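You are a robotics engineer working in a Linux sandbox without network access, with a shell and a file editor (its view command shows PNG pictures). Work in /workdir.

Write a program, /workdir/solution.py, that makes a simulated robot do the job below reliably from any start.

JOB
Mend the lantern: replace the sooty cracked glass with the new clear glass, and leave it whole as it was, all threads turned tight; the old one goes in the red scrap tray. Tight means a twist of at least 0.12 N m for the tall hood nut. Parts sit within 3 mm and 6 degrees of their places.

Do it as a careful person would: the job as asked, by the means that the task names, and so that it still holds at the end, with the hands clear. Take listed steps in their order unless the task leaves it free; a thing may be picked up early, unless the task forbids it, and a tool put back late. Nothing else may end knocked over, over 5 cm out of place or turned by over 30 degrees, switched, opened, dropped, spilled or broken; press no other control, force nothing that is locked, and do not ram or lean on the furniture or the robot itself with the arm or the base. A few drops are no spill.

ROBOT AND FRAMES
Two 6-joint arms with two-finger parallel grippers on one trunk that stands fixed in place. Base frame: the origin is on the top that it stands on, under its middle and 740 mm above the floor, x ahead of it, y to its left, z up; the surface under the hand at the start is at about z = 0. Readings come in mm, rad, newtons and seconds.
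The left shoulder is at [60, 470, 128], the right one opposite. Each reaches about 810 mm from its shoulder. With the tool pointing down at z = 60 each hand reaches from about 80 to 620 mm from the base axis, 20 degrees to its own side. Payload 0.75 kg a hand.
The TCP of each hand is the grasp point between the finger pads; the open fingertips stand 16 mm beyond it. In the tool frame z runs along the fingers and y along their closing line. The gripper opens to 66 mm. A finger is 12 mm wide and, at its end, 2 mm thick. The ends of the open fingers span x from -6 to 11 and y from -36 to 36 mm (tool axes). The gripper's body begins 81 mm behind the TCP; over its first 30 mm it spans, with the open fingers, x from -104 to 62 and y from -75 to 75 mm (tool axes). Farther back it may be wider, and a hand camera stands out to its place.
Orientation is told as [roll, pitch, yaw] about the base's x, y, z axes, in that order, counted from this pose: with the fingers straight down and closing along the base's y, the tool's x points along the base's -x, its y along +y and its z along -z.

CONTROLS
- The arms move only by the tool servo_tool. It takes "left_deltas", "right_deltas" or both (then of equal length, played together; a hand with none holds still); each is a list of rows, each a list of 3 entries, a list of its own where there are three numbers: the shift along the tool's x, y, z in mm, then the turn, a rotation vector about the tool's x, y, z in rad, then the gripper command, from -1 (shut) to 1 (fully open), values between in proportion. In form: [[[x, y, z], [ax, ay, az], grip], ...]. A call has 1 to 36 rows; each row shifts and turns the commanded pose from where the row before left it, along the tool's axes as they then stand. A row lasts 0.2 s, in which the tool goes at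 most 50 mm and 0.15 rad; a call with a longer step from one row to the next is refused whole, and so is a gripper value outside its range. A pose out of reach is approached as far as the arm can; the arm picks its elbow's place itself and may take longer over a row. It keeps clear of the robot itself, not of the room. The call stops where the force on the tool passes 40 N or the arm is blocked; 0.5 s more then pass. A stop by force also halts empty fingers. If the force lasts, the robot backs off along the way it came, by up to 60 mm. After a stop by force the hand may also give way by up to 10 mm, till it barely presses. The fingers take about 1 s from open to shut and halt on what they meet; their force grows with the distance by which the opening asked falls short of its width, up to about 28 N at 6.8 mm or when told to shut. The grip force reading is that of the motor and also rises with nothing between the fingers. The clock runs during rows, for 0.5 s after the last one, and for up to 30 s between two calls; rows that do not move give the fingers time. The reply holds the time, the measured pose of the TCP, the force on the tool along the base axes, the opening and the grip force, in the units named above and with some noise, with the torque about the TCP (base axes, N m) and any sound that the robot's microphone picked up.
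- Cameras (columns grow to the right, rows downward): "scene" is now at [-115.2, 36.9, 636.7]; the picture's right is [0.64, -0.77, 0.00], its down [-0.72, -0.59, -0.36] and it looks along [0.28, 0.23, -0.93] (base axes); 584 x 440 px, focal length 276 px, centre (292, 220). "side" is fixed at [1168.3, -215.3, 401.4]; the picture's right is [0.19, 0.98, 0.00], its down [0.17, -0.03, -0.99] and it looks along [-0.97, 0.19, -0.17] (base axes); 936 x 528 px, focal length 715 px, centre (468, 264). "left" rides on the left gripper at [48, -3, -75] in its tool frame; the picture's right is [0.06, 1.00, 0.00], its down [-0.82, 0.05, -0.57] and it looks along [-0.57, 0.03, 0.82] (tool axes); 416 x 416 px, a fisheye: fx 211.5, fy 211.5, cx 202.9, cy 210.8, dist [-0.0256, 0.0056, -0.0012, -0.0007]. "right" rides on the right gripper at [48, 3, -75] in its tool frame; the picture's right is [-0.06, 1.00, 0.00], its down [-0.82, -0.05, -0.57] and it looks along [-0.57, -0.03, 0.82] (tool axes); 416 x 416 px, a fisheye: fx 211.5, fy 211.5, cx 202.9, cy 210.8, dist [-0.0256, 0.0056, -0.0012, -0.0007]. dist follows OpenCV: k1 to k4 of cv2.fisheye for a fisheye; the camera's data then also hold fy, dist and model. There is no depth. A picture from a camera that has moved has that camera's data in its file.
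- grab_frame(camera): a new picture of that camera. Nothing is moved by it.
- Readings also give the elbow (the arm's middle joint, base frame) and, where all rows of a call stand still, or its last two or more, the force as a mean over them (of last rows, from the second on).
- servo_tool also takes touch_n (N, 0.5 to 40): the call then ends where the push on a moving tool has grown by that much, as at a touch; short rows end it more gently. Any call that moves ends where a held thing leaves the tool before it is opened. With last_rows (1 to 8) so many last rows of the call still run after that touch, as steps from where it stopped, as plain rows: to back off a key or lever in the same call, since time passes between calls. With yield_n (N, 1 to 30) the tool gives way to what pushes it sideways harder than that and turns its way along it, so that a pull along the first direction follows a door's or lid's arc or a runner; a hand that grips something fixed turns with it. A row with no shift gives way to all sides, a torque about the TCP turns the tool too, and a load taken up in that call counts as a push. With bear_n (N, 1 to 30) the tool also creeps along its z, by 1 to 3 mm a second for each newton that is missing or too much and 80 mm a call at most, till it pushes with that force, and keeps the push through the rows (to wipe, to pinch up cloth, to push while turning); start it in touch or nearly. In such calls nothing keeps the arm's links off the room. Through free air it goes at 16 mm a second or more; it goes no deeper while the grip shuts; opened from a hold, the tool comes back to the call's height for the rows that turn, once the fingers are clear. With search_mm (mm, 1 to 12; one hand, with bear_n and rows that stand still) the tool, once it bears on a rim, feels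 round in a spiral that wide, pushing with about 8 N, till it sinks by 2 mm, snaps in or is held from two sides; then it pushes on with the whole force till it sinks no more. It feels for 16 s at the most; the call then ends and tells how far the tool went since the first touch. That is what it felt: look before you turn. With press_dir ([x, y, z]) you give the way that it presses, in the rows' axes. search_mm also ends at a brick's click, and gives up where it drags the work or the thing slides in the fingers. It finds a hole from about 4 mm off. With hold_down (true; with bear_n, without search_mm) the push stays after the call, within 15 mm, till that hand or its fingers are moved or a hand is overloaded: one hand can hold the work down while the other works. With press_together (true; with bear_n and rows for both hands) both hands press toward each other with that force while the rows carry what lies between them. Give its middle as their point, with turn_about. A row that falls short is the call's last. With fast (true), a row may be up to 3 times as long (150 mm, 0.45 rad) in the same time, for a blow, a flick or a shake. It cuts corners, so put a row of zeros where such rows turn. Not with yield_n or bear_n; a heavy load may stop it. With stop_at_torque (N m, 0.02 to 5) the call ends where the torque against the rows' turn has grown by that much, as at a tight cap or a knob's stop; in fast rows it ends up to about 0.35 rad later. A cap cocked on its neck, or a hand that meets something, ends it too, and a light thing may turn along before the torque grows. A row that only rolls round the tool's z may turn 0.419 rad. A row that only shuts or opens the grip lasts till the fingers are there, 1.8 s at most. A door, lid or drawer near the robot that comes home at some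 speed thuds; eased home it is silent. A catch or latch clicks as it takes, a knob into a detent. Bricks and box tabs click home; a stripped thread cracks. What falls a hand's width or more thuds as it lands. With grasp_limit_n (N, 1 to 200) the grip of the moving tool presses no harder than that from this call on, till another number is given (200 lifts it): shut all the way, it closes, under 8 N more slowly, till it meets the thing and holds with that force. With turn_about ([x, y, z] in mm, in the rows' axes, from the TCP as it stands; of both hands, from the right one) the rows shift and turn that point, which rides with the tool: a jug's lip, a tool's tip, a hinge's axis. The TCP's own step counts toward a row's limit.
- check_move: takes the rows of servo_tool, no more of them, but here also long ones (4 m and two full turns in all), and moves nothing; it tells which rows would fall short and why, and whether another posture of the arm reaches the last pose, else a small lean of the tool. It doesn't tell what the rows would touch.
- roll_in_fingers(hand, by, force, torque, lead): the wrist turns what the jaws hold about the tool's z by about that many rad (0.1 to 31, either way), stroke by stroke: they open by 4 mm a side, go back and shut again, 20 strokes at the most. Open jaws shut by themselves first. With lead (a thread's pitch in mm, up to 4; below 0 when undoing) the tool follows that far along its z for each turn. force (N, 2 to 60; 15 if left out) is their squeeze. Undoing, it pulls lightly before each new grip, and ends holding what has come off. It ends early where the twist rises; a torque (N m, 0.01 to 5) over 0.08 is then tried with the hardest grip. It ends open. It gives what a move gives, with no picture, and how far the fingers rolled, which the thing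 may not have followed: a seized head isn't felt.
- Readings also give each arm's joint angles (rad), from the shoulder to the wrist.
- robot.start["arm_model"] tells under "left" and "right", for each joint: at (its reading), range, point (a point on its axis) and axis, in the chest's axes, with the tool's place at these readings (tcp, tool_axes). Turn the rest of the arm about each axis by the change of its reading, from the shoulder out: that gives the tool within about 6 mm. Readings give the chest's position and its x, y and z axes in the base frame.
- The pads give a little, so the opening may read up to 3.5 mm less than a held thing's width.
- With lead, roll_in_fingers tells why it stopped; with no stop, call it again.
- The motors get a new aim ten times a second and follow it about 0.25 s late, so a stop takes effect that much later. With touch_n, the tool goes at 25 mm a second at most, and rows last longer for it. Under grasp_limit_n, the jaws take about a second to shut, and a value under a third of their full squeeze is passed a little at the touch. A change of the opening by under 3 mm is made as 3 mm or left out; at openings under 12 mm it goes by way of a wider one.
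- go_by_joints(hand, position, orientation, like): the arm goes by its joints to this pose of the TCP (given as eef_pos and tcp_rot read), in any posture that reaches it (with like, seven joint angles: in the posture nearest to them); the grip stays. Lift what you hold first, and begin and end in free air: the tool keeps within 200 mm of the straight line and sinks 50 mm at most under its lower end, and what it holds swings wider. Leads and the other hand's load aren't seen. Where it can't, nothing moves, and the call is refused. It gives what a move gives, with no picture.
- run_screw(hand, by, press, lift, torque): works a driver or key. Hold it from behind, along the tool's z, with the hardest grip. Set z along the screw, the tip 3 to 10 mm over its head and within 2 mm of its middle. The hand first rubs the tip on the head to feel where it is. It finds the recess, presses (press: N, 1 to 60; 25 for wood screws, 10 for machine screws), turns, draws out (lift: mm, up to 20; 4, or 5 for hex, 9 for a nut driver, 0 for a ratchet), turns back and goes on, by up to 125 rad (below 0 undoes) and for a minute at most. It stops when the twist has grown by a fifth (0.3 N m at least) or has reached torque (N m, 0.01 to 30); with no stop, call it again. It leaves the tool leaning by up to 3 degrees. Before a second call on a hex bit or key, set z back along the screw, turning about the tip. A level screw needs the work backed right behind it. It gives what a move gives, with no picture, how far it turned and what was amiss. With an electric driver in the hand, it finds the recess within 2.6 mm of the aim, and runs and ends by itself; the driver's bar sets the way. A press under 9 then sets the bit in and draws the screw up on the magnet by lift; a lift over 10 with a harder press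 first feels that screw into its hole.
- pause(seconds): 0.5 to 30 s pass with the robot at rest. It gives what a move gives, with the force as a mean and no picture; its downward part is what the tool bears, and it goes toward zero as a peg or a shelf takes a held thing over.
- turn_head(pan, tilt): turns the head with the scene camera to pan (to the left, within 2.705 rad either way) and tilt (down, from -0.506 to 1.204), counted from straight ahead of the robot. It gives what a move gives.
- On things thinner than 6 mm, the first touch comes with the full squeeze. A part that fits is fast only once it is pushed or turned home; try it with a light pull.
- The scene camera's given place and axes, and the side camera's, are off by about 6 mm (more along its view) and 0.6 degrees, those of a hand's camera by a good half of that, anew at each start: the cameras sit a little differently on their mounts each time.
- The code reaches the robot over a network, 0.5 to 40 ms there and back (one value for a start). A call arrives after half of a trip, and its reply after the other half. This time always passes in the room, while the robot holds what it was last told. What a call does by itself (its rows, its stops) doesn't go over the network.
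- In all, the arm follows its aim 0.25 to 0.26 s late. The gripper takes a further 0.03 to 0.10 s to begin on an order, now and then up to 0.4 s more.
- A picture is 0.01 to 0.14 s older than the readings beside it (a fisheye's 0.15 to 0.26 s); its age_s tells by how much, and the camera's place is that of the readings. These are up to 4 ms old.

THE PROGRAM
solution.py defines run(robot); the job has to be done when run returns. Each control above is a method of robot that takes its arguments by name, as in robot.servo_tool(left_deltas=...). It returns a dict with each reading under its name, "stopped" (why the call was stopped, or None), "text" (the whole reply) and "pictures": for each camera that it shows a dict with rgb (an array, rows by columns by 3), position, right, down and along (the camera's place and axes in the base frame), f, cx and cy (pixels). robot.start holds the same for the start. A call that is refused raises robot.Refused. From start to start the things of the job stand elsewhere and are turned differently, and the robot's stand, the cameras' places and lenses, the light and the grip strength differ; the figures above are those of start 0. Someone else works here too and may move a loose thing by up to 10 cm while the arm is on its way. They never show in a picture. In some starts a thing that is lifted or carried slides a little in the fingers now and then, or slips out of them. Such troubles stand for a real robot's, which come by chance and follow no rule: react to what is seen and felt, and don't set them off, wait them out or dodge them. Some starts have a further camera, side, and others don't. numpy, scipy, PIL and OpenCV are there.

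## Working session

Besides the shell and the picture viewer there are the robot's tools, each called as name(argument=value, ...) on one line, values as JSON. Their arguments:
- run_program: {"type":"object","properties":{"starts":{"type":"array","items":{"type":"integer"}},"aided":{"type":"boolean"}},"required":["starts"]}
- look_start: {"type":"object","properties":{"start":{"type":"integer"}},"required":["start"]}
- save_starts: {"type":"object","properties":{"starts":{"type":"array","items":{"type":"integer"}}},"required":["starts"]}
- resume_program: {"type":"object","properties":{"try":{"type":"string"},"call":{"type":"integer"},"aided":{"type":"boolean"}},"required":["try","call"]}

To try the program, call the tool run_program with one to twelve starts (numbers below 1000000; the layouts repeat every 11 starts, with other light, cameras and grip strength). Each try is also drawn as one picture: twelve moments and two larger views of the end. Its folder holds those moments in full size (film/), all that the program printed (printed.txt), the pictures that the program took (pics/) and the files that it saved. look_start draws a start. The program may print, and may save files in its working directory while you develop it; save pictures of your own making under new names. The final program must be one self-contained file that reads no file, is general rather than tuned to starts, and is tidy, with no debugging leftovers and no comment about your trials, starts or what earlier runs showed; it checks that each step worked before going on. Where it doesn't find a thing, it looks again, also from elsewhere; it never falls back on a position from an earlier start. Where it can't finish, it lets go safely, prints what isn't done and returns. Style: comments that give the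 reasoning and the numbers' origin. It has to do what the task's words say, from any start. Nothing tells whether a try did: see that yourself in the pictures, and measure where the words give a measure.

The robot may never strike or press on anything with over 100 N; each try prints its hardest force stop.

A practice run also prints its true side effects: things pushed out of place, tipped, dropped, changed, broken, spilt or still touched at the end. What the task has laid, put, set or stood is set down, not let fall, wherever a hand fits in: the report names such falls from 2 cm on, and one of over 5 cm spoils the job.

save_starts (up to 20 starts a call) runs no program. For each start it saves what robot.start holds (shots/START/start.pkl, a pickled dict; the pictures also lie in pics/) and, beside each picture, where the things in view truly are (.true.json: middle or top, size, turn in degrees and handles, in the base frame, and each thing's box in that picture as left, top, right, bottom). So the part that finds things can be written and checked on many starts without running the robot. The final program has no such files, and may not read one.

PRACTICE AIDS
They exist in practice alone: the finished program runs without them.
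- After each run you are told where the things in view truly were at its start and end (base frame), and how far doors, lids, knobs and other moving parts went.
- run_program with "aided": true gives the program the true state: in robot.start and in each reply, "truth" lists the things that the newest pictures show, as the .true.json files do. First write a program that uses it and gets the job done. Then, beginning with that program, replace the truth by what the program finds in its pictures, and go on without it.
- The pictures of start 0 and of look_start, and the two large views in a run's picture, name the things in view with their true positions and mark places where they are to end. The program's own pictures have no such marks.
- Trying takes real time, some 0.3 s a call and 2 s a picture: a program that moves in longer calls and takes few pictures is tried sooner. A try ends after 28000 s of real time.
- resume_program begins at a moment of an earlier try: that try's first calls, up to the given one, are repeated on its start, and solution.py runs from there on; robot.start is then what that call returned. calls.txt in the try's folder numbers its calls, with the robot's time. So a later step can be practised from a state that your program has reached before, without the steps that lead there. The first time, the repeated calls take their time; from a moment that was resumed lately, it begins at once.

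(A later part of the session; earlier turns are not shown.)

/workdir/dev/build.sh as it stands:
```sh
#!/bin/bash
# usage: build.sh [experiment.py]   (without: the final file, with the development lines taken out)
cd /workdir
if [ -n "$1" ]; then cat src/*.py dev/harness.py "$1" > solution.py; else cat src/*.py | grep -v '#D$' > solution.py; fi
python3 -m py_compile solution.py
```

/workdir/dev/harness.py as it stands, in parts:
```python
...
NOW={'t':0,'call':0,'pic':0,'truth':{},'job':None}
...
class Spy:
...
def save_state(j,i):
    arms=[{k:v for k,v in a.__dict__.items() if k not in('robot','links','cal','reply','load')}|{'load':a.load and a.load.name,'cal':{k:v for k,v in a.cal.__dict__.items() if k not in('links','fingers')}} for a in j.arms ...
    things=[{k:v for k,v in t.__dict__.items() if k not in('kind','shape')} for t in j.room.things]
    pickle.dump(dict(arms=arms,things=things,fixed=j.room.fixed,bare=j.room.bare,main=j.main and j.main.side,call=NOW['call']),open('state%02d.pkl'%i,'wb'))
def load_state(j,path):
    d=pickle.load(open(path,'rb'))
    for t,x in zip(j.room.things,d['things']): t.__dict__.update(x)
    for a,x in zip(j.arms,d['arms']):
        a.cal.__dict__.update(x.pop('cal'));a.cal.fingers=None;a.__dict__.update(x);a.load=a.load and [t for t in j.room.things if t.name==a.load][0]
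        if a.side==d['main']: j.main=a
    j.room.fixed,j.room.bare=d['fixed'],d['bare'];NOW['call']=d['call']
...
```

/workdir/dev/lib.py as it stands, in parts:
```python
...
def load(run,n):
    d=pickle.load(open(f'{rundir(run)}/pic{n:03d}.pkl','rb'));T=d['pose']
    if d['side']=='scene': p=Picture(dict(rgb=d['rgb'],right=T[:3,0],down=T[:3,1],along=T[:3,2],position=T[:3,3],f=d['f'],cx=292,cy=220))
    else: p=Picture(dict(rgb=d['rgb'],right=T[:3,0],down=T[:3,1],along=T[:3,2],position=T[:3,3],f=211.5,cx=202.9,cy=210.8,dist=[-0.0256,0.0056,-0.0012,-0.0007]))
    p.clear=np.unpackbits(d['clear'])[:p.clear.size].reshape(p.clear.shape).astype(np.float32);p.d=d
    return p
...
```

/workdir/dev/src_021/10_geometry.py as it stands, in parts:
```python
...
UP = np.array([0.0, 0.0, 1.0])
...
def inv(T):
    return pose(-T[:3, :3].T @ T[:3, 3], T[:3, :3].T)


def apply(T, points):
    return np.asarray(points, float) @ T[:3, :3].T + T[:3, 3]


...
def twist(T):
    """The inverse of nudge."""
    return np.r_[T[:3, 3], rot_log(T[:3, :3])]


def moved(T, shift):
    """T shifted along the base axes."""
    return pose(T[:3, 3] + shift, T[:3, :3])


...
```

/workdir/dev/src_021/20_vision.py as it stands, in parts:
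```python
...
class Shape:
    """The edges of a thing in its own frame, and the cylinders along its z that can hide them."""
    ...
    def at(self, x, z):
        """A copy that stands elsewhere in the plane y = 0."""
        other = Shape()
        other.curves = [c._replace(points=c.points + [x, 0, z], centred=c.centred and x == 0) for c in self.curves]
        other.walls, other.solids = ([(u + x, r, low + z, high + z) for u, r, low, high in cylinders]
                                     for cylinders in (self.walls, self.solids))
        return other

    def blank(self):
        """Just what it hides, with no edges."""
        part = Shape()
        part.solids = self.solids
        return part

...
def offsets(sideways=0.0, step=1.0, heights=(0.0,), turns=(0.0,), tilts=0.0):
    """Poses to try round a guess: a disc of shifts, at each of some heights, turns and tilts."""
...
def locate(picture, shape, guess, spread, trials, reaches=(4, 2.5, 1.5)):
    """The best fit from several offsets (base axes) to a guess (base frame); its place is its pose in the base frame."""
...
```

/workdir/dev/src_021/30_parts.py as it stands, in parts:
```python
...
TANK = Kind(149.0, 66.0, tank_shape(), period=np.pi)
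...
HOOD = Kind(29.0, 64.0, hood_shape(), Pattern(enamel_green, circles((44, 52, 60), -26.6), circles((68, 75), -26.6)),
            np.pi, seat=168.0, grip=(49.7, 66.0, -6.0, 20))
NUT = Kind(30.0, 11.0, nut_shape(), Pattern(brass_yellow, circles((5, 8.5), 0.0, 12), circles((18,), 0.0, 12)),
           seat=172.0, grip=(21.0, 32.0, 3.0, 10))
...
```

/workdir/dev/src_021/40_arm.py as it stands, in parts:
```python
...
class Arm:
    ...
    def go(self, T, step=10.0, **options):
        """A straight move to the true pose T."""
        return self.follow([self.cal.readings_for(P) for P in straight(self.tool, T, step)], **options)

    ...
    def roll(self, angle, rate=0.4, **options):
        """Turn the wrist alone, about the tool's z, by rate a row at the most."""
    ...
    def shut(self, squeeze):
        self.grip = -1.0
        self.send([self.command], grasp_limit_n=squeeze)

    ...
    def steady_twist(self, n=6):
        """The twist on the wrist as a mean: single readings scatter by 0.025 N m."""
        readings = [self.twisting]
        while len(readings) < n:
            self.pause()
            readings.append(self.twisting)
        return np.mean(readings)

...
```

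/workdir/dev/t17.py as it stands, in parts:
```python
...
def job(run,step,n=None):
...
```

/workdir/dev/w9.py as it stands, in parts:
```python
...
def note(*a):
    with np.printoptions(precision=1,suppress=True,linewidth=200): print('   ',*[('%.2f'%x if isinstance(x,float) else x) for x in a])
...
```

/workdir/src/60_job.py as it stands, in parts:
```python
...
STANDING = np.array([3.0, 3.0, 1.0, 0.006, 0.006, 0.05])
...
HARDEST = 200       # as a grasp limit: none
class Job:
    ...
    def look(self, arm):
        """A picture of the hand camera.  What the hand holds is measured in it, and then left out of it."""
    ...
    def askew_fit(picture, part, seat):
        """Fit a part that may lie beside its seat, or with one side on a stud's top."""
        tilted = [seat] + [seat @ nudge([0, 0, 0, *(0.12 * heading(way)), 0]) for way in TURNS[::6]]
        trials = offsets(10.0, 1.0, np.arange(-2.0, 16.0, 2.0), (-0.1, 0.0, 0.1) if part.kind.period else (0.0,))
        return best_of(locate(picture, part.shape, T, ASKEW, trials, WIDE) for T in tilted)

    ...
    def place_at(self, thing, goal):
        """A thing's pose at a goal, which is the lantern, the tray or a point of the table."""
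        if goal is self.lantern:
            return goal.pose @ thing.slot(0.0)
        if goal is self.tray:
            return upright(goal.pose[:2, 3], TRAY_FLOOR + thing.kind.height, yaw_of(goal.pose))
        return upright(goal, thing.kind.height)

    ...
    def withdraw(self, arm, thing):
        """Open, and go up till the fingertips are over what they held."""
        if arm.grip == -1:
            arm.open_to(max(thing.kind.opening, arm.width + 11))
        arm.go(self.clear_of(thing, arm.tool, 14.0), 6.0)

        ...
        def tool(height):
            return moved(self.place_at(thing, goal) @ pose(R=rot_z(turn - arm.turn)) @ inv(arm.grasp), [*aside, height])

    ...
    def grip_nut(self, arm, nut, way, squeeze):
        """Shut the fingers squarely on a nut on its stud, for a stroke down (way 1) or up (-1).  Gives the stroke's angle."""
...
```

View /workdir/dev/m.png

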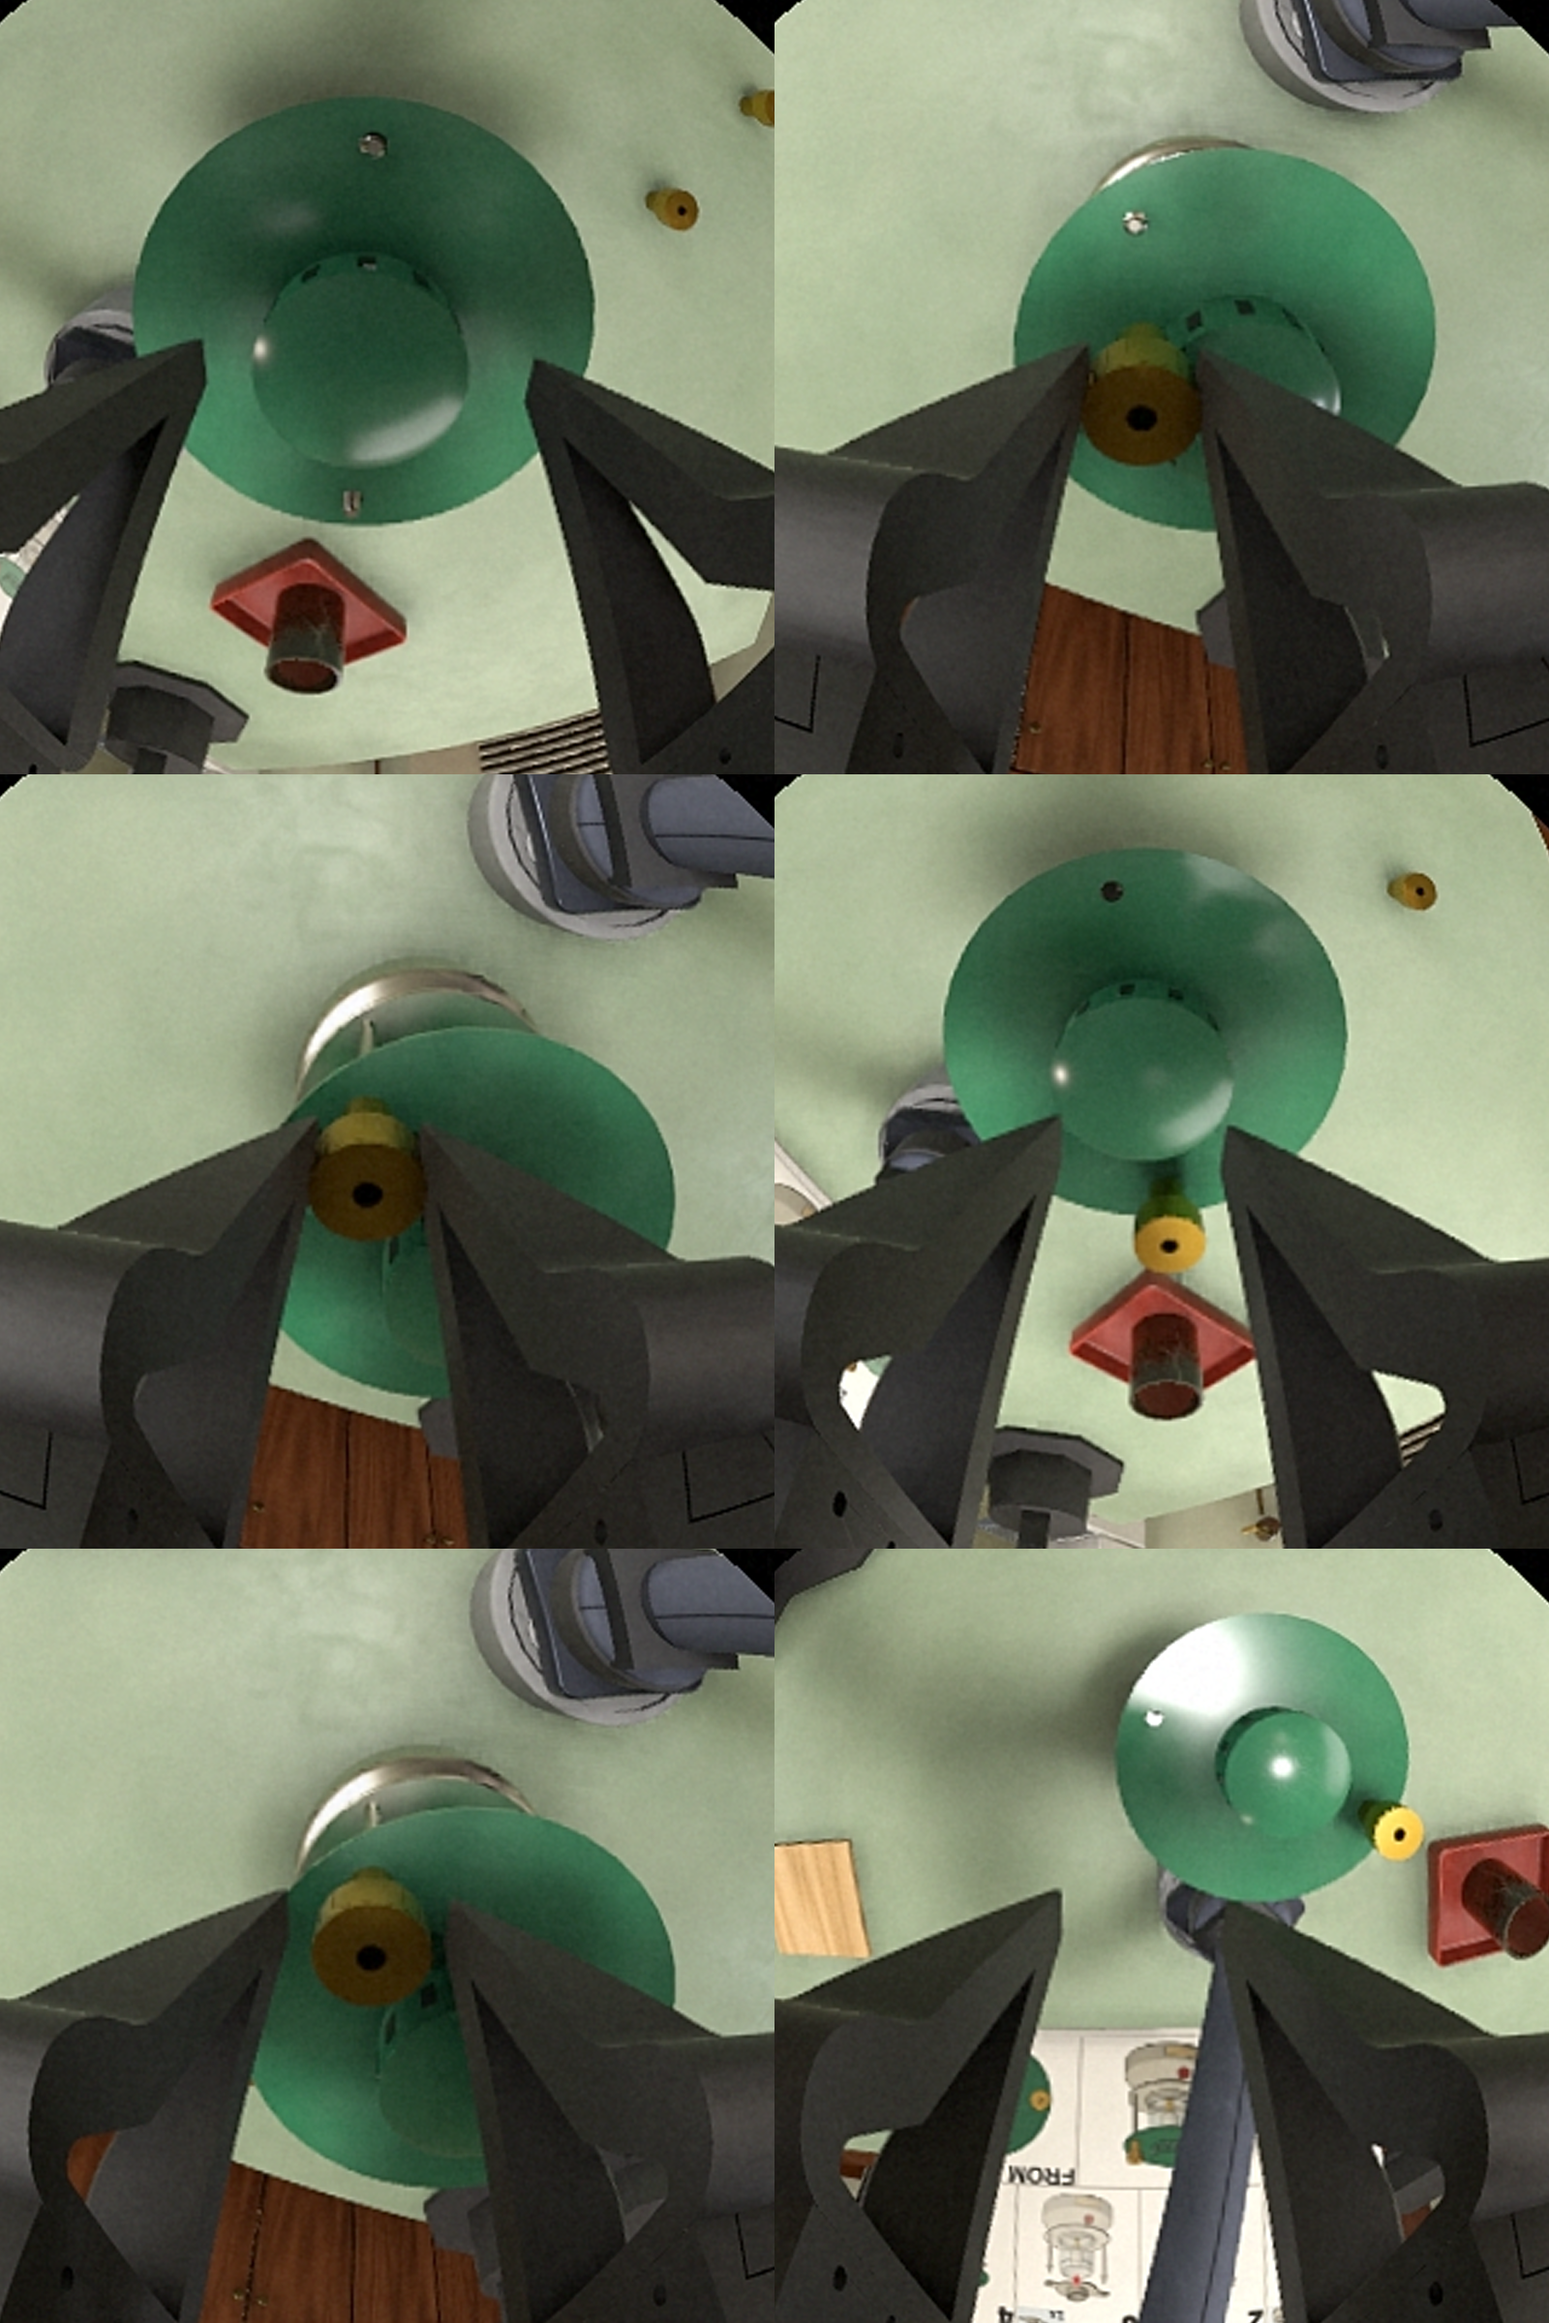

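```bash
cd /workdir/dev && cat > w11.py <<'EOF'
from t17 import *
import sys
run=sys.argv[1];step=int(sys.argv[2])
for n in map(int,sys.argv[3:]):
    j=job(run,step,n);p=load(run,n);arm=[a for a in j.arms if a.side==p.d['side']][0]
    if arm.load: arm.look=lambda:p;p=j.look(arm)
    seat=j.place_at(j.hood,j.lantern)
    f=j.askew_fit(p,j.hood,seat)
    o=inv(seat)@f.place
    t=locate(p,Shape(TANK.shape,HOOD.shape.at(0,19).blank()),j.lantern.pose,STANDING,offsets(6.))
    print(n,'hood %.2f %.2f %d'%(f.support,f.keyed,f.seen),twist(o)*[1,1,1,57,57,57],'holes z',apply(o,[(52,0,-26.6),(-52,0,-26.6)])[:,2]+26.6,'| tank %.2f %d'%(t.support,t.seen),twist(inv(j.lantern.pose)@t.place)[:3])
EOF
python3 w11.py 023_63 10 106 110 111 112 113 114 115 116 117 118 119 122 125 133; ls ../runs/023_start63/film
```

```text
106 hood 0.95 0.73 154 [0.4  0.36 0.18 0.02 0.27 0.27] holes z [-0.07  0.42] | tank 0.74 34 [-0.18 -0.17  0.47]
110 hood 0.95 0.87 117 [-0.62 -0.21  0.55 -0.22  0.02  0.1 ] holes z [0.54 0.57] | tank 0.95 19 [ 0.13 -0.92 -0.44]
111 hood 0.96 0.00 80 [ 4.17 -2.17  5.4   1.21  5.33  5.61] holes z [ 0.73 10.32] | tank 0.66 68 [ 0.9  -0.58  0.82]
112 hood 0.97 0.33 76 [ 2.78 -1.31  5.46  2.05  4.2  -1.07] holes z [1.71 9.39] | tank 0.73 78 [1.   2.11 1.36]
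113 hood 0.94 0.58 86 [-1.52 -1.45  7.04  2.48  2.79  2.95] holes z [4.61 9.58] | tank 0.86 73 [-1.65  1.42  0.56]
114 hood 0.87 0.60 151 [ 3.26 -0.8   5.21  2.    4.77 -0.31] holes z [0.97 9.68] | tank 0.47 34 [ 5.33 -2.79  1.65]
115 hood 0.82 0.50 148 [ 4.22 -0.91  6.45  3.52  5.45  0.27] holes z [ 1.67 11.57] | tank 0.38 34 [-2.59 -0.34  1.57]
116 hood 0.87 0.63 149 [ 3.31  1.72  6.9   1.71  5.45 -2.64] holes z [ 2.03 12.04] | tank 0.53 34 [-0.84  4.59  0.14]
117 hood 0.86 0.47 108 [ 3.16  1.21  7.99  2.09  5.44 -4.68] holes z [ 3.1  13.15] | tank 0.71 68 [ 4.77  0.87 -0.54]
118 hood 0.90 0.60 101 [3.99 0.1  6.51 1.39 5.28 7.59] holes z [ 1.92 11.34] | tank 0.69 84 [-0.51  1.99  0.27]
119 hood 0.96 0.00 78 [3.84 0.16 5.68 1.13 5.47 5.62] holes z [ 0.88 10.73] | tank 0.76 62 [-0.53  1.47 -0.45]
122 hood 0.82 0.60 102 [ 3.85 -0.76  5.57  1.68  5.02  2.37] holes z [ 1.15 10.22] | tank 0.68 85 [ 0.22 -0.47  2.04]
125 hood 0.92 0.67 101 [4.92 0.34 5.13 0.82 5.78 3.4 ] holes z [ 0.04 10.51] | tank 0.66 87 [-0.47  2.77  0.07]
133 hood 0.23 0.57 181 [ 2.94 -9.31  1.6  -3.48  1.2  -5.98] holes z [0.73 2.59] | tank 0.26 34 [-0.48 -1.72  0.03]
00_0s.png
01_38s.png
02_87s.png
03_140s.png
04_227s.png
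05_348s.png
06_484s.png
07_639s.png
08_791s.png
09_977s.png
10_1201s.png
11_1418s.png
```

View /workdir/runs/023_start63/film.png

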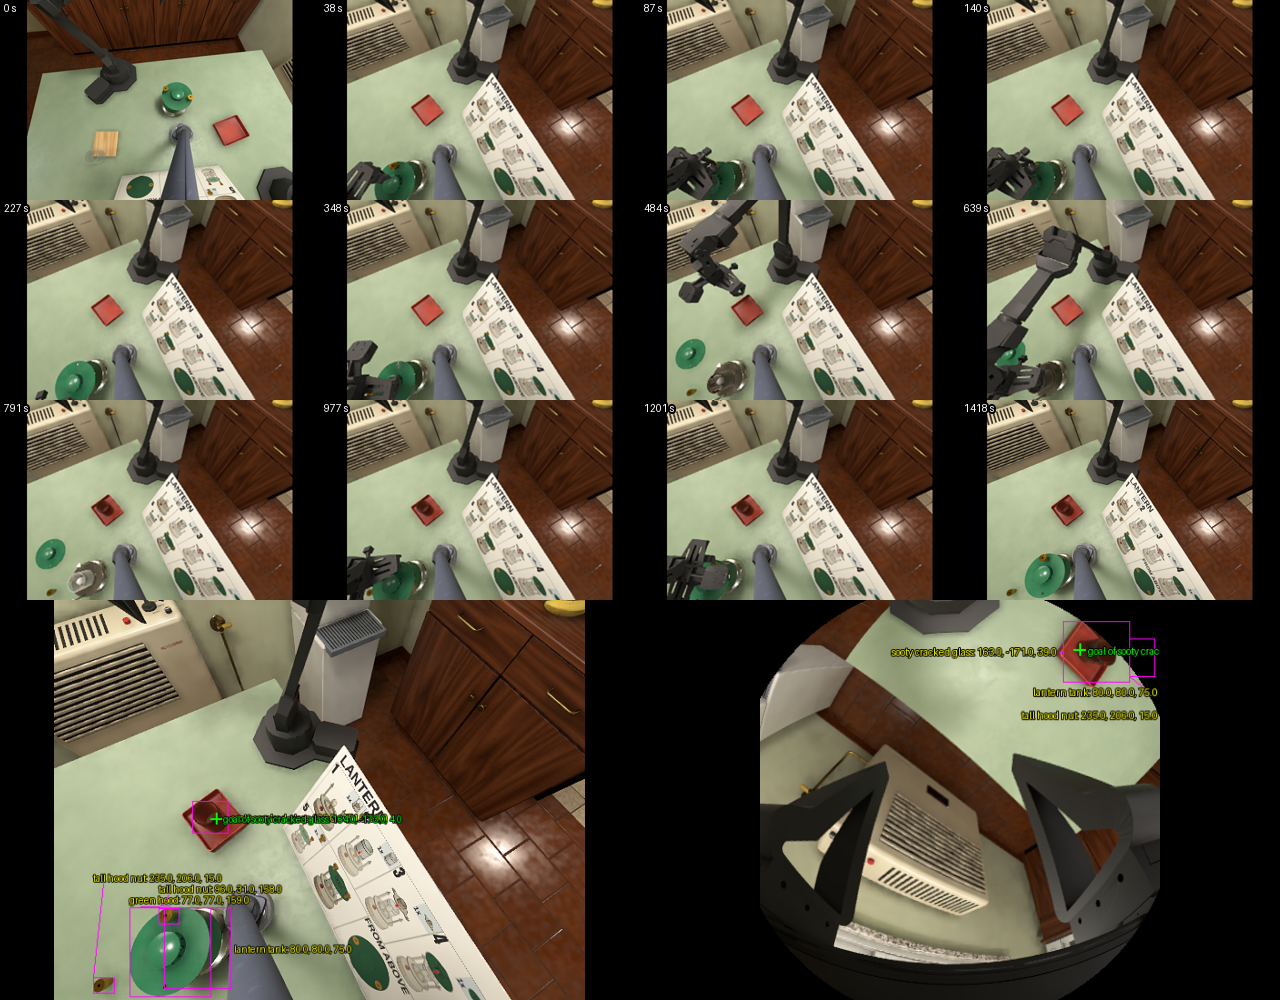

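```bash
cd /workdir && cat > dev/w12.py <<'EOF'
import re,glob,sys,numpy as np
for d in sorted(sum([glob.glob('/workdir/runs/%s*'%r) for r in sys.argv[1:]],[])):
    try: L=open(d+'/log.txt').read().split('\n')
    except: continue
    for i,l in enumerate(L):
        if 'TIGHT' in l:
            T=[tuple(map(int,t)) for t in re.findall(r'T\((-?\d+),(-?\d+),(\d+) y(-?\d+) t\d+\)',l)]
            tw=re.findall(r'twist (\S+) friction (\S+) (\S+)','\n'.join(L[max(0,i-22):i]))
            lan=[t for t in T if t[2]==149];nuts=[t for t in T if t[2]>165]
            if lan: print(d[-11:],'first' if 'first' in l else 'secnd',[(n[3]-lan[0][3]+180)%360-180 for n in nuts],'fr',tw[-1][1],' '.join(t[0][1:]+('*' if t[2]=='0.25' else '') for t in tw[-14:]))
EOF
python3 dev/w12.py 020 021 018 017; grep -h "friction" runs/023_start64/log.txt | tail -1;  grep -h "friction" runs/023_start63/log.txt | tail -1; grep -h "twist" runs/023_start62/log.txt | awk '{printf "%s/%s/%s ", $5,$7,$8}' | cut -c1-2500
```

```text
017_start33 first [25] fr 0.028 .089 .081 .100 .110 .137 .124 .175 .149 .116 .125 .156 .133 .154 .153
017_start40 first [32] fr 0.023 .085 .124 .161 .151 .165
017_start40 secnd [33, -111] fr 0.035 .097 .129 .140 .170 .127 .184
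020_start45 first [4] fr 0.021 0.021* .003* 0.012* 0.007* 0.009* .024* .057* .078 .083 .126 .107 .137 .165 .182
020_start45 secnd [5, -18] fr 0.024 .015* 0.013* 0.023* 0.003* .008* .000* .090* .081 .084 .135 .158 .125 .166 .159
020_start46 first [23] fr 0.036 .027* .006* .035* 0.025* 0.025* .026* .051* .068 .114 .076 .138 .120 .172 .182
020_start46 secnd [24, -14] fr 0.040 .088 .120 .121 .089 .069 .058 .020 0.010 .093* .127 .109 .185 .145 .209
020_start47 first [2] fr 0.044 0.024* .020* .007* 0.055* .002* .022* .004* .051* .091 .119 .116 .139 .167 .170
020_start47 secnd [3, 10] fr 0.047 0.012* 0.076* 0.015* 0.010* 0.002* 0.050* .049* .105* .104 .100 .118 .151 .155 .171
020_start48 first [21] fr 0.029 0.024* 0.004* 0.039* .018* .018* .054* .056 .084 .100 .085 .124 .147 .178 .209
020_start48 secnd [21, -91] fr 0.022 0.015* .022* .014* .013* .024* .071* .080 .081 .100 .083 .132 .124 .172 .167
020_start49 first [69] fr 0.033 .103 .104 .113 .106 .100 .122 .108 .116 .086 .119 .126 .155 .152 .149
020_start49 secnd [39, 69] fr 0.034 0.051* 0.042* 0.023* .009* 0.003* 0.007* 0.005* .081* .088 .094 .106 .135 .137 .179
020_start51 first [35] fr 0.037 0.012* 0.041* .037* .004* 0.006* 0.012* 0.040* .015* .036* .098* .109 .145 .166 .153
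020_start51 secnd [35, 72] fr 0.034 0.022* 0.001* .020* .020* 0.019* .027* 0.030* 0.037* .021* .009* 0.092* .214* .174 .241
020_start52 first [-8] fr 0.043 0.021* 0.044* 0.003* 0.011* 0.031* 0.018* .027* 0.007* .023* .081* .108 .142 .155 .191
020_start52 secnd [-8, 4] fr 0.035 .173*
021_start44 first [23] fr 0.035 .065* .077 .092 .093 .125 .115 .100 .070 .049 .026 .040* .150* .165 .144
021_start44 secnd [23, -19] fr 0.034 .213*
021_start50 first [10] fr 0.036 .004* .056* .048 .069 .112 0.146 0.065 .066* .082 .144 .129 .165 .135 .164
021_start50 secnd [25, 11] fr 0.027 .013* .023* .023* .066* 0.005 .016 .057* .092 .107 .102 .115 .158 .158 .175
021_start53 first [12] fr 0.025 0.014* .027* .001* 0.032* .004* .033* .084* .092 .082 .109 .125 .154 .158 .183
021_start53 secnd [11, 42] fr 0.043 .024* 0.033* .016* .016* .085* 0.168 0.105 .100* .112 .103 .135 .152 .154 .173
021_start54 first [166] fr 0.030 .072* .096 .114 .121 .139 .167 .157
021_start54 secnd [166, 49] fr 0.031 .032* .019* 0.010* .008* .004* .078* .080 .101 .080 .122 .137 .148 .146 .183
021_start55 first [-69] fr 0.031 .116 .115 .151 .152 .138 .089 .107 .038 .033 .051* .089 .142 .164 .201
021_start55 secnd [-68, -22] fr 0.040 .096* .141 .133 .142 .150 .162
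021_start56 first [21] fr 0.031 .027* .020* 0.025* 0.040* 0.024* .021* .060* .007 0.000 .095* .125 .138 .149 .183
021_start56 secnd [21, -64] fr 0.015 .019* .018* .007* .025* .055* .069 .101 .084 .100 .118 .143 .148 .148 .169
021_start57 first [16] fr 0.032 .019* 0.000* 0.021* .000* .031* 0.001* 0.033* .010* .030* .037* .117* .172 .146 .150
021_start57 secnd [16, 37] fr 0.036 .006* .029* 0.016* 0.002* .013* .004* .024* .022* .094* .103 .105 .150 .167 .173
021_start58 first [-7] fr 0.033 .000* 0.021* .023* 0.002* .015* .030* 0.012* .013* 0.012* .019* .043* .164* .170 .190
021_start58 secnd [-7, 3] fr 0.040 .002* 0.032* .023* 0.018* .027* 0.023* 0.037* .029* .035* .097* .118 .129 .159 .166
[1010 1232s p111] twist 0.189 friction 0.034 0.05
[954 1239s p125] twist 0.034 friction 0.049 0.25
0.017/0.022/0.25 -0.049/0.022/0.25 0.029/0.022/0.25 -0.008/0.022/0.25 0.026/0.022/0.25 -0.043/0.022/0.25 0.026/0.022/0.25 0.008/0.022/0.25 -0.022/0.022/0.25 -0.005/0.022/0.25 -0.004/0.022/0.25 0.002/0.022/0.25 -0.017/0.022/0.25 0.015/0.022/0.25 0.016/0.022/0.25 0.008/0.022/0.25 0.016/0.022/0.25 -0.014/0.022/0.25 0.009/0.022/0.25 0.015/0.022/0.25 0.027/0.022/0.25 -0.054/0.022/0.25 0.015/0.022/0.25 -0.023/0.022/0.25 0.031/0.022/0.25 -0.022/0.022/0.25 -0.017/0.022/0.25 -0.006/0.022/0.25 0.001/0.022/0.25 -0.013/0.022/0.25 0.016/0.022/0.25 0.030/0.022/0.25 0.003/0.022/0.25 -0.001/0.022/0.25 0.004/0.022/0.25 0.018/0.022/0.25 0.035/0.022/0.25 -0.011/0.022/0.25 -0.008/0.022/0.25 0.032/0.022/0.25 0.003/0.022/0.25 -0.031/0.022/0.25 -0.006/0.022/0.25 -0.032/0.022/0.25 0.060/0.022/0.25 0.053/0.022/0.05 0.031/0.022/0.05 0.061/0.022/0.05 0.062/0.022/0.05 0.096/0.022/0.05 0.132/0.022/0.05 0.120/0.022/0.05 0.151/0.022/0.05 0.156/0.022/0.05 0.199/0.022/0.05 -0.005/0.036/0.25 -0.008/0.036/0.25 -0.045/0.036/0.25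 -0.053/0.036/0.25 -0.033/0.036/0.25 0.017/0.036/0.25 -0.007/0.036/0.25 0.002/0.036/0.25 -0.044/0.036/0.25 -0.023/0.036/0.25 0.011/0.036/0.25 -0.040/0.036/0.25 -0.009/0.036/0.25 0.001/0.036/0.25 -0.015/0.036/0.25 0.005/0.036/0.25 0.003/0.036/0.25 -0.038/0.036/0.25 -0.018/0.036/0.25 -0.004/0.036/0.25 -0.036/0.036/0.25 0.146/0.036/0.25 0.116/0.036/0.05 0.165/0.036/0.05 0.161/0.036/0.05 0.197/0.036/0.05 
```

```bash
cd /workdir && grep -h "broke" runs/023*/log.txt runs/021*/log.txt | cut -c1-150; head -3 runs/022_start58/calls.txt; tail -2 runs/022_start58/calls.txt; cat > dev/r2.py <<'EOF'
def tr_(j,arm,nut,tag):
    arm.robot.grab_frame(camera=arm.side)
    T=[t for t in NOW['truth'] if 'nut' in t['name'] and t['foot_top_z'][1]>160]
    L=[t for t in NOW['truth'] if 'tank' in t['name'] or 'hood' in t['name'] and 'nut' not in t['name']]
    note(tag,'roll %.1f'%np.degrees(arm.q[5]),'cmd %.1f'%np.degrees(arm.command[5]),'w',arm.width,arm.reply[arm.side+'_gripper_force'],'F',arm.force,'p',arm.tool[:3,3],[(t['centre'],t['yaw']) for t in T],[(t['centre'],t['yaw']) for t in L[:1]])
def run(robot):
    j=NOW['job']=Job(Spy(robot));load_state(j,'/workdir/runs/023_start64/state11.pkl')
    arm,nut=j.main,j.nuts[0]
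    for _ in range(20):
        angle=j.grip_nut(arm,nut,1,NUT.squeeze)
        tr_(j,arm,nut,'gripped')
        stop=arm.roll(angle,stop_at_torque=0.06)
        tr_(j,arm,nut,'rolled %s'%bool(stop))
        if stop and nut.rise<1.3: break
    j.withdraw(arm,nut)
    save_state(j,11);note('END')
EOF
dev/build.sh dev/r2.py
```

```text
[49 76s p9] broke p [ 219.7 -141.4  174.7] tilt [0.5 0.8] roll 1.99 F [ 2.4  3.3 10.3] tw -0.006 w 19.50 32.90
[173 234s p24] broke p [131.6 -86.8 175.6] tilt [-0.1  1.2] roll 1.98 F [-0.7  0.6  9.4] tw -0.052 w 19.80 33.30
[48 80s p9] broke p [248.7  -1.9 174.8] tilt [0.3 1. ] roll 1.93 F [ 3.  10.4  9.8] tw -0.048 w 19.50 31.30
[173 236s p25] broke p [165.2 -59.3 174.3] tilt [0.1 0.7] roll 1.93 F [-0.8 -1.6  7.2] tw -0.010 w 19.50 30.50
[45 74s p9] broke p [  55.7 -186.4  175.8] tilt [0.2 1.4] roll 2.00 F [ 0.3 -5.1  4.8] tw -0.071 w 19.80 28.10
[157 236s p24] broke p [ 52.4 -84.  174.3] tilt [-0.   0.5] roll 2.00 F [1.5 4.2 8.3] tw -0.029 w 19.40 27.80
[49 80s p9] broke p [ 28.7 128.9 175. ] tilt [ 0.1 -1.3] roll -2.03 F [ 0.1 -0.1  9.5] tw -0.089 w 19.90 32.60
[156 221s p23] broke p [-20.8 220.5 175.1] tilt [-0.4 -1.1] roll -2.02 F [-0.2  1.8  9. ] tw -0.056 w 19.60 33.00
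[48 77s p9] broke p [111.3  63.6 174.3] tilt [ 0.2 -1.2] roll -2.04 F [ 0.8 -2.8  7.1] tw -0.057 w 19.60 29.00
[159 222s p23] broke p [ 80.  160.7 174.2] tilt [ 0.6 -0.7] roll -2.04 F [ 1.3 -4.  10.9] tw -0.014 w 19.60 28.70
[54 98s p11] broke p [199.   12.8 175.1] tilt [ 0.4 -0.8] roll -2.03 F [ 1.9 -6.8  9.6] tw -0.052 w 21.00 24.80
[165 237s p25] broke p [139.5  94.9 173.8] tilt [-0.1 -1.2] roll -2.05 F [ 0.5 -3.7 10.7] tw -0.046 w 21.00 24.90
[45 75s p9] broke p [199.7 -60.4 174.6] tilt [0.2 0.6] roll 1.94 F [-0.1  0.5  6.2] tw -0.013 w 21.10 21.90
[159 220s p24] broke p [114.3  -4.  174. ] tilt [0.3 1.4] roll 1.97 F [-0.3  2.3  3.6] tw -0.089 w 19.70 21.10
[43 73s p9] broke p [ 43.8 214.2 175.4] tilt [ 0.  -1.2] roll -1.94 F [-0.1 -1.5  9. ] tw -0.024 w 20.80 23.70
[150 208s p23] broke p [-44.6 164.5 174.8] tilt [-0.1 -1.1] roll -1.93 F [-1.3 -3.6 10.2] tw -0.069 w 19.60 23.90
[46 71s p9] broke p [ 48.5 213.4 175.1] tilt [ 0.4 -0.6] roll -1.93 F [0.2 6.4 8.2] tw -0.000 w 20.60 33.10
[156 210s p23] broke p [-43.7 162.1 174.2] tilt [-0.4 -0.5] roll -1.94 F [-0.3 -0.3  9.2] tw -0.001 w 19.40 33.20
[49 73s p9] broke p [  57.6 -185.5  174.9] tilt [-0.2  0.5] roll 1.99 F [ 0.3 -5.8  7.5] tw -0.029 w 19.50 32.70
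[166 236s p24] broke p [ 50.  -80.  174.6] tilt [-0.1  0.6] roll 2.00 F [ 0.5 -2.   6.9] tw -0.029 w 19.50 33.40
[47 80s p9] broke p [194.9  12.4 176.2] tilt [ 0.1 -1.1] roll -2.05 F [ 1.6 -7.4 10.4] tw -0.020 w 20.80 32.60
[163 224s p25] broke p [131.8  94.  175.2] tilt [ 0.1 -0.9] roll -2.04 F [-0.6  0.3 10.6] tw -0.081 w 20.80 33.10
[46 74s p9] broke p [192.3 -58.8 173.8] tilt [-0.1  1. ] roll 1.96 F [ 1.6  6.1 10.9] tw -0.011 w 20.70 33.30
[244 416s p34] broke p [103.7  -2.9 174.3] tilt [-0.2  1.6] roll 1.96 F [0.2 5.4 7.8] tw -0.000 w 19.40 33.50
[47 74s p9] broke p [ 46.2 214.  174.6] tilt [ 0.  -0.7] roll -1.94 F [ 1.   3.5 10.3] tw -0.033 w 20.80 33.40
[171 234s p24] broke p [-41.7 164.2 173.8] tilt [-0.4 -0.6] roll -1.94 F [-0.9 -3.   9.1] tw -0.075 w 19.40 32.40
[46 78s p9] broke p [210.6 -31.3 175.6] tilt [ 0.1 -1.2] roll -2.00 F [ 1.5 -3.6  4.4] tw -0.009 w 19.80 32.60
[166 230s p23] broke p [127.7  28.5 174.7] tilt [0.4 0. ] roll -1.99 F [-1.7  2.   6.7] tw -0.018 w 19.40 33.20
[46 72s p9] broke p [ 55.7 118.3 175.6] tilt [-0.3 -1.1] roll -1.99 F [-0.3 -0.8  3.7] tw -0.045 w 20.50 32.40
[147 205s p23] broke p [ -0.2 204.2 174.1] tilt [ 0.1 -1. ] roll -1.98 F [ 0.1 -0.9  6.1] tw -0.029 w 19.40 33.10
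[48 75s p9] broke p [ 96.7 104.9 174.3] tilt [-0.3 -0.6] roll -1.96 F [-0.1 -2.4  8.8] tw -0.066 w 20.80 33.30
[169 226s p25] broke p [ 49.4 198.4 174.7] tilt [-0.1 -0.7] roll -1.96 F [ 1.  -2.  10.2] tw -0.019 w 20.80 32.80
1 3.0 s servo_tool
2 4.1 s turn_head
3 5.2 s pause
436 594.8 s pause
437 594.8 s grab_frame
```

resume_program(try="023_start64", call=690, aided=true)

```text
start 64: the program ran to its end; ended at 998 s after 77 calls; force stops 0; side effects: none; picture: runs/024_start64/film.png
truly, at the start (base frame, mm): lantern tank middle [167.0, 51.0, 75.0], turned 129.0 degrees; new clear glass middle [-167.0, 258.0, 43.0], turned 169.0 degrees; green hood middle [166.0, 50.0, 154.0], turned 129.0 degrees; tall hood nut middle [199.0, 10.0, 157.0], turned 129.0 degrees; tall hood nut middle [134.0, 91.0, 157.0], turned 129.0 degrees; sooty cracked glass middle [166.0, 50.0, 101.0], turned 129.0 degrees; scrap top [150.0, -157.0, 4.0], turned 132.0 degrees; red scrap tray middle [150.0, -157.0, 13.0], turned 132.0 degrees
truly, at the end (base frame, mm): lantern tank middle [179.0, 46.0, 75.0], turned 107.0 degrees; new clear glass middle [177.0, 45.0, 101.0], turned -128.0 degrees; green hood middle [177.0, 45.0, 154.0], turned 107.0 degrees; tall hood nut middle [193.0, -4.0, 157.0], turned 145.0 degrees; tall hood nut middle [381.0, 145.0, 15.0], turned -3.0 degrees; sooty cracked glass middle [142.0, -148.0, 39.0], turned 127.0 degrees; scrap top [150.0, -157.0, 4.0], turned 132.0 degrees; red scrap tray middle [150.0, -157.0, 13.0], turned 132.0 degrees; lantern leaflet middle [-142.0, -168.0, 133.0], turned 141.0 degrees
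```

```bash
cd /workdir && grep -v "near\|own\|far " runs/024_start64/log.txt | cut -c1-250; for r in 020 019 018 017; do grep -h "broke" runs/$r*/log.txt | awk '{printf "%s ", $NF}'; echo; done
```

```text
[699 911s p1] gripped first nut miss 0.55 rise 3.77 w 19.90 T(195,-1,176 y-118 t0) T(381,145,30 y-3 t0) T(175,47,149 y114 t0)
[700 911s p1] gripped roll 154.0 cmd 153.7 w 19.90 9.50 F [ 0.5 -0.9 -2.6] p [195.7   2.  179.8] [([195.0, -1.0, 161.0], -118.0)] [([175.0, 47.0, 75.0], 114.0)]
[702 916s p1] rolled False roll -155.4 cmd -155.7 w 19.90 9.70 F [ 1.  -5.5  0.5] p [194.4   1.1 179.8] [([194.0, -2.0, 161.0], -69.0)] [([175.0, 46.0, 75.0], 113.0)]
[710 926s p2] gripped first nut miss 0.43 rise 3.70 w 20.30 T(194,-2,175 y-69 t0) T(381,145,30 y-3 t0) T(175,46,149 y113 t0)
[711 926s p2] gripped roll 153.7 cmd 153.5 w 20.30 8.60 F [-2.3  6.8 -0.7] p [194.4  -0.9 179. ] [([194.0, -2.0, 160.0], -69.0)] [([175.0, 46.0, 75.0], 113.0)]
[713 931s p2] rolled False roll -155.2 cmd -155.9 w 20.30 8.60 F [-0.8  0.8 -1. ] p [196.   -1.9 178.9] [([194.0, -4.0, 160.0], -19.0)] [([180.0, 46.0, 75.0], 108.0)]
[719 939s p3] gripped first nut miss 0.20 rise 3.17 w 21.00 T(194,-4,175 y-19 t0) T(381,145,30 y-3 t0) T(180,45,149 y108 t0)
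[720 939s p3] gripped roll 153.1 cmd 152.7 w 21.00 8.80 F [ 0.3  0.6 -0.3] p [194.5  -1.7 178.2] [([194.0, -4.0, 160.0], -19.0)] [([180.0, 46.0, 75.0], 108.0)]
[722 945s p3] rolled False roll -155.9 cmd -156.6 w 21.00 9.00 F [-1.8  4.5  0.1] p [194.7  -1.6 177.8] [([194.0, -4.0, 159.0], 31.0)] [([180.0, 45.0, 75.0], 107.0)]
[729 953s p4] gripped first nut miss 0.46 rise 2.57 w 21.30 T(194,-5,174 y28 t0) T(381,145,30 y-3 t0) T(180,45,149 y107 t0)
[730 953s p4] gripped roll 152.9 cmd 152.6 w 21.30 9.10 F [-1.2  3.5  0.9] p [194.2  -0.9 178.7] [([194.0, -5.0, 159.0], 28.0)] [([180.0, 45.0, 75.0], 107.0)]
[732 957s p4] rolled False roll -155.8 cmd -156.8 w 21.30 9.00 F [ 1.3 -7.1  8.9] p [193.8  -1.4 177.8] [([194.0, -5.0, 158.0], 79.0)] [([180.0, 45.0, 75.0], 107.0)]
[740 966s p5] gripped first nut miss 0.16 rise 1.93 w 21.30 T(194,-5,173 y79 t0) T(381,145,30 y-3 t0) T(180,45,149 y107 t0)
[741 966s p5] gripped roll 153.1 cmd 152.8 w 21.30 9.60 F [-1.4  3.9 -0.3] p [194.2  -1.7 176.6] [([194.0, -5.0, 158.0], 79.0)] [([180.0, 45.0, 75.0], 107.0)]
[743 971s p5] rolled False roll -155.9 cmd -156.6 w 21.30 9.40 F [-2.2 10.4 -2.1] p [194.4  -1.4 176.3] [([194.0, -5.0, 158.0], 130.0)] [([180.0, 45.0, 75.0], 107.0)]
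[753 982s p6] gripped first nut miss 0.50 rise 1.30 w 21.30 T(194,-5,173 y130 t0) T(381,145,30 y-3 t0) T(180,45,149 y107 t0)
[754 982s p6] gripped roll 152.9 cmd 152.6 w 21.30 8.90 F [  4.  -12.3   1.4] p [194.4  -0.4 175.6] [([194.0, -5.0, 158.0], 130.0)] [([180.0, 45.0, 75.0], 107.0)]
[756 987s p6] rolled False roll -156.2 cmd -156.8 w 19.90 7.90 F [ 2.2 -9.7  0.5] p [193.1  -0.6 176. ] [([192.0, -3.0, 158.0], -161.0)] [([179.0, 47.0, 75.0], 107.0)]
[762 994s p7] gripped first nut miss 0.70 rise 0.76 w 20.30 T(192,-4,172 y-161 t0) T(381,145,30 y-3 t0) T(179,46,149 y107 t0)
[763 994s p7] gripped roll 153.1 cmd 152.8 w 20.30 8.30 F [-1.3  5.  -0.6] p [193.   -1.3 179.2] [([193.0, -4.0, 157.0], -161.0)] [([179.0, 46.0, 75.0], 107.0)]
[764 996s p7] STOP servo_tool {'stop_at_torque': 0.06} stopped in row 4 (left hand): the torque grew by the amount asked; the commanded pose is now the measured one
[765 996s p7] rolled True roll 97.4 cmd 97.4 w 20.30 8.90 F [ 1.3 -4.6  2.7] p [190.2  -2.3 179.1] [([193.0, -4.0, 157.0], 145.0)] [([179.0, 46.0, 75.0], 107.0)]
[767 998s p7] END
32.90 33.40 32.70 32.70 30.90 30.90 30.90 30.80 33.40 32.70 33.20 32.60 32.80 32.50 32.90 33.20 33.30 32.90 32.80 33.10 32.30 33.30 


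27.00 26.80 27.90 28.20 32.70 32.10 32.60 33.20 33.20 33.20 28.30 27.50 28.50 28.80 28.90 28.90 32.70 32.90 33.20 32.70 
```

```bash
cd /workdir && cat > dev/r3.py <<'EOF'
def tr_(j,arm,nut,tag):
    arm.robot.grab_frame(camera=arm.side)
    T=[t for t in NOW['truth'] if 'nut' in t['name'] and t['foot_top_z'][1]>160]
    L=[t for t in NOW['truth'] if 'tank' in t['name'] or 'hood' in t['name'] and 'nut' not in t['name']]
    note(tag,'roll %.1f'%np.degrees(arm.q[5]),'cmd %.1f'%np.degrees(arm.command[5]),'w',arm.width,arm.reply[arm.side+'_gripper_force'],'F',arm.force,'p',arm.tool[:3,3],[(*map(int,t['centre']),int(t['yaw'])) for t in T+L[:1]])
def run(robot):
    j=NOW['job']=Job(Spy(robot));load_state(j,'/workdir/runs/024_start64/state11.pkl')
    arm,nut=j.main,j.nuts[0]
    for press in (0.0,4.0):
        angle=j.grip_nut(arm,nut,1,NUT.squeeze)
        arm.shut(HARDEST)
        if press: arm.go(moved(arm.tool,-press*UP),2.0)
        tr_(j,arm,nut,'gripped %.3f'%arm.steady_twist())
        for k in range(16):
            arm.roll(0.06);first=arm.twisting
            tr_(j,arm,nut,'tw %.3f %.3f'%(first,arm.steady_twist()))
        j.withdraw(arm,nut)
    angle=j.grip_nut(arm,nut,-1,NUT.squeeze)
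    arm.shut(HARDEST)
    for k in range(12):
        arm.roll(-0.04);first=arm.twisting
        tr_(j,arm,nut,'back %.3f %.3f'%(first,arm.steady_twist()))
    j.withdraw(arm,nut)
EOF
dev/build.sh dev/r3.py
```

```text
(no output)
```

resume_program(try="024_start64", call=767, aided=true)

```text
start 64: the program ran to its end; ended at 1410 s after 420 calls; force stops 0; side effects: none; picture: runs/025_start64/film.png
truly, at the start (base frame, mm): lantern tank middle [167.0, 51.0, 75.0], turned 129.0 degrees; new clear glass middle [-167.0, 258.0, 43.0], turned 169.0 degrees; green hood middle [166.0, 50.0, 154.0], turned 129.0 degrees; tall hood nut middle [199.0, 10.0, 157.0], turned 129.0 degrees; tall hood nut middle [134.0, 91.0, 157.0], turned 129.0 degrees; sooty cracked glass middle [166.0, 50.0, 101.0], turned 129.0 degrees; scrap top [150.0, -157.0, 4.0], turned 132.0 degrees; red scrap tray middle [150.0, -157.0, 13.0], turned 132.0 degrees
truly, at the end (base frame, mm): lantern tank middle [201.0, 50.0, 75.0], turned 76.0 degrees; new clear glass middle [199.0, 51.0, 101.0], turned -158.0 degrees; green hood middle [199.0, 51.0, 154.0], turned 76.0 degrees; tall hood nut middle [187.0, 0.0, 157.0], turned 92.0 degrees; tall hood nut middle [381.0, 145.0, 15.0], turned -3.0 degrees; sooty cracked glass middle [142.0, -148.0, 39.0], turned 127.0 degrees; scrap top [150.0, -157.0, 4.0], turned 132.0 degrees; red scrap tray middle [150.0, -157.0, 13.0], turned 132.0 degrees; lantern leaflet middle [-142.0, -168.0, 133.0], turned 141.0 degrees
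```

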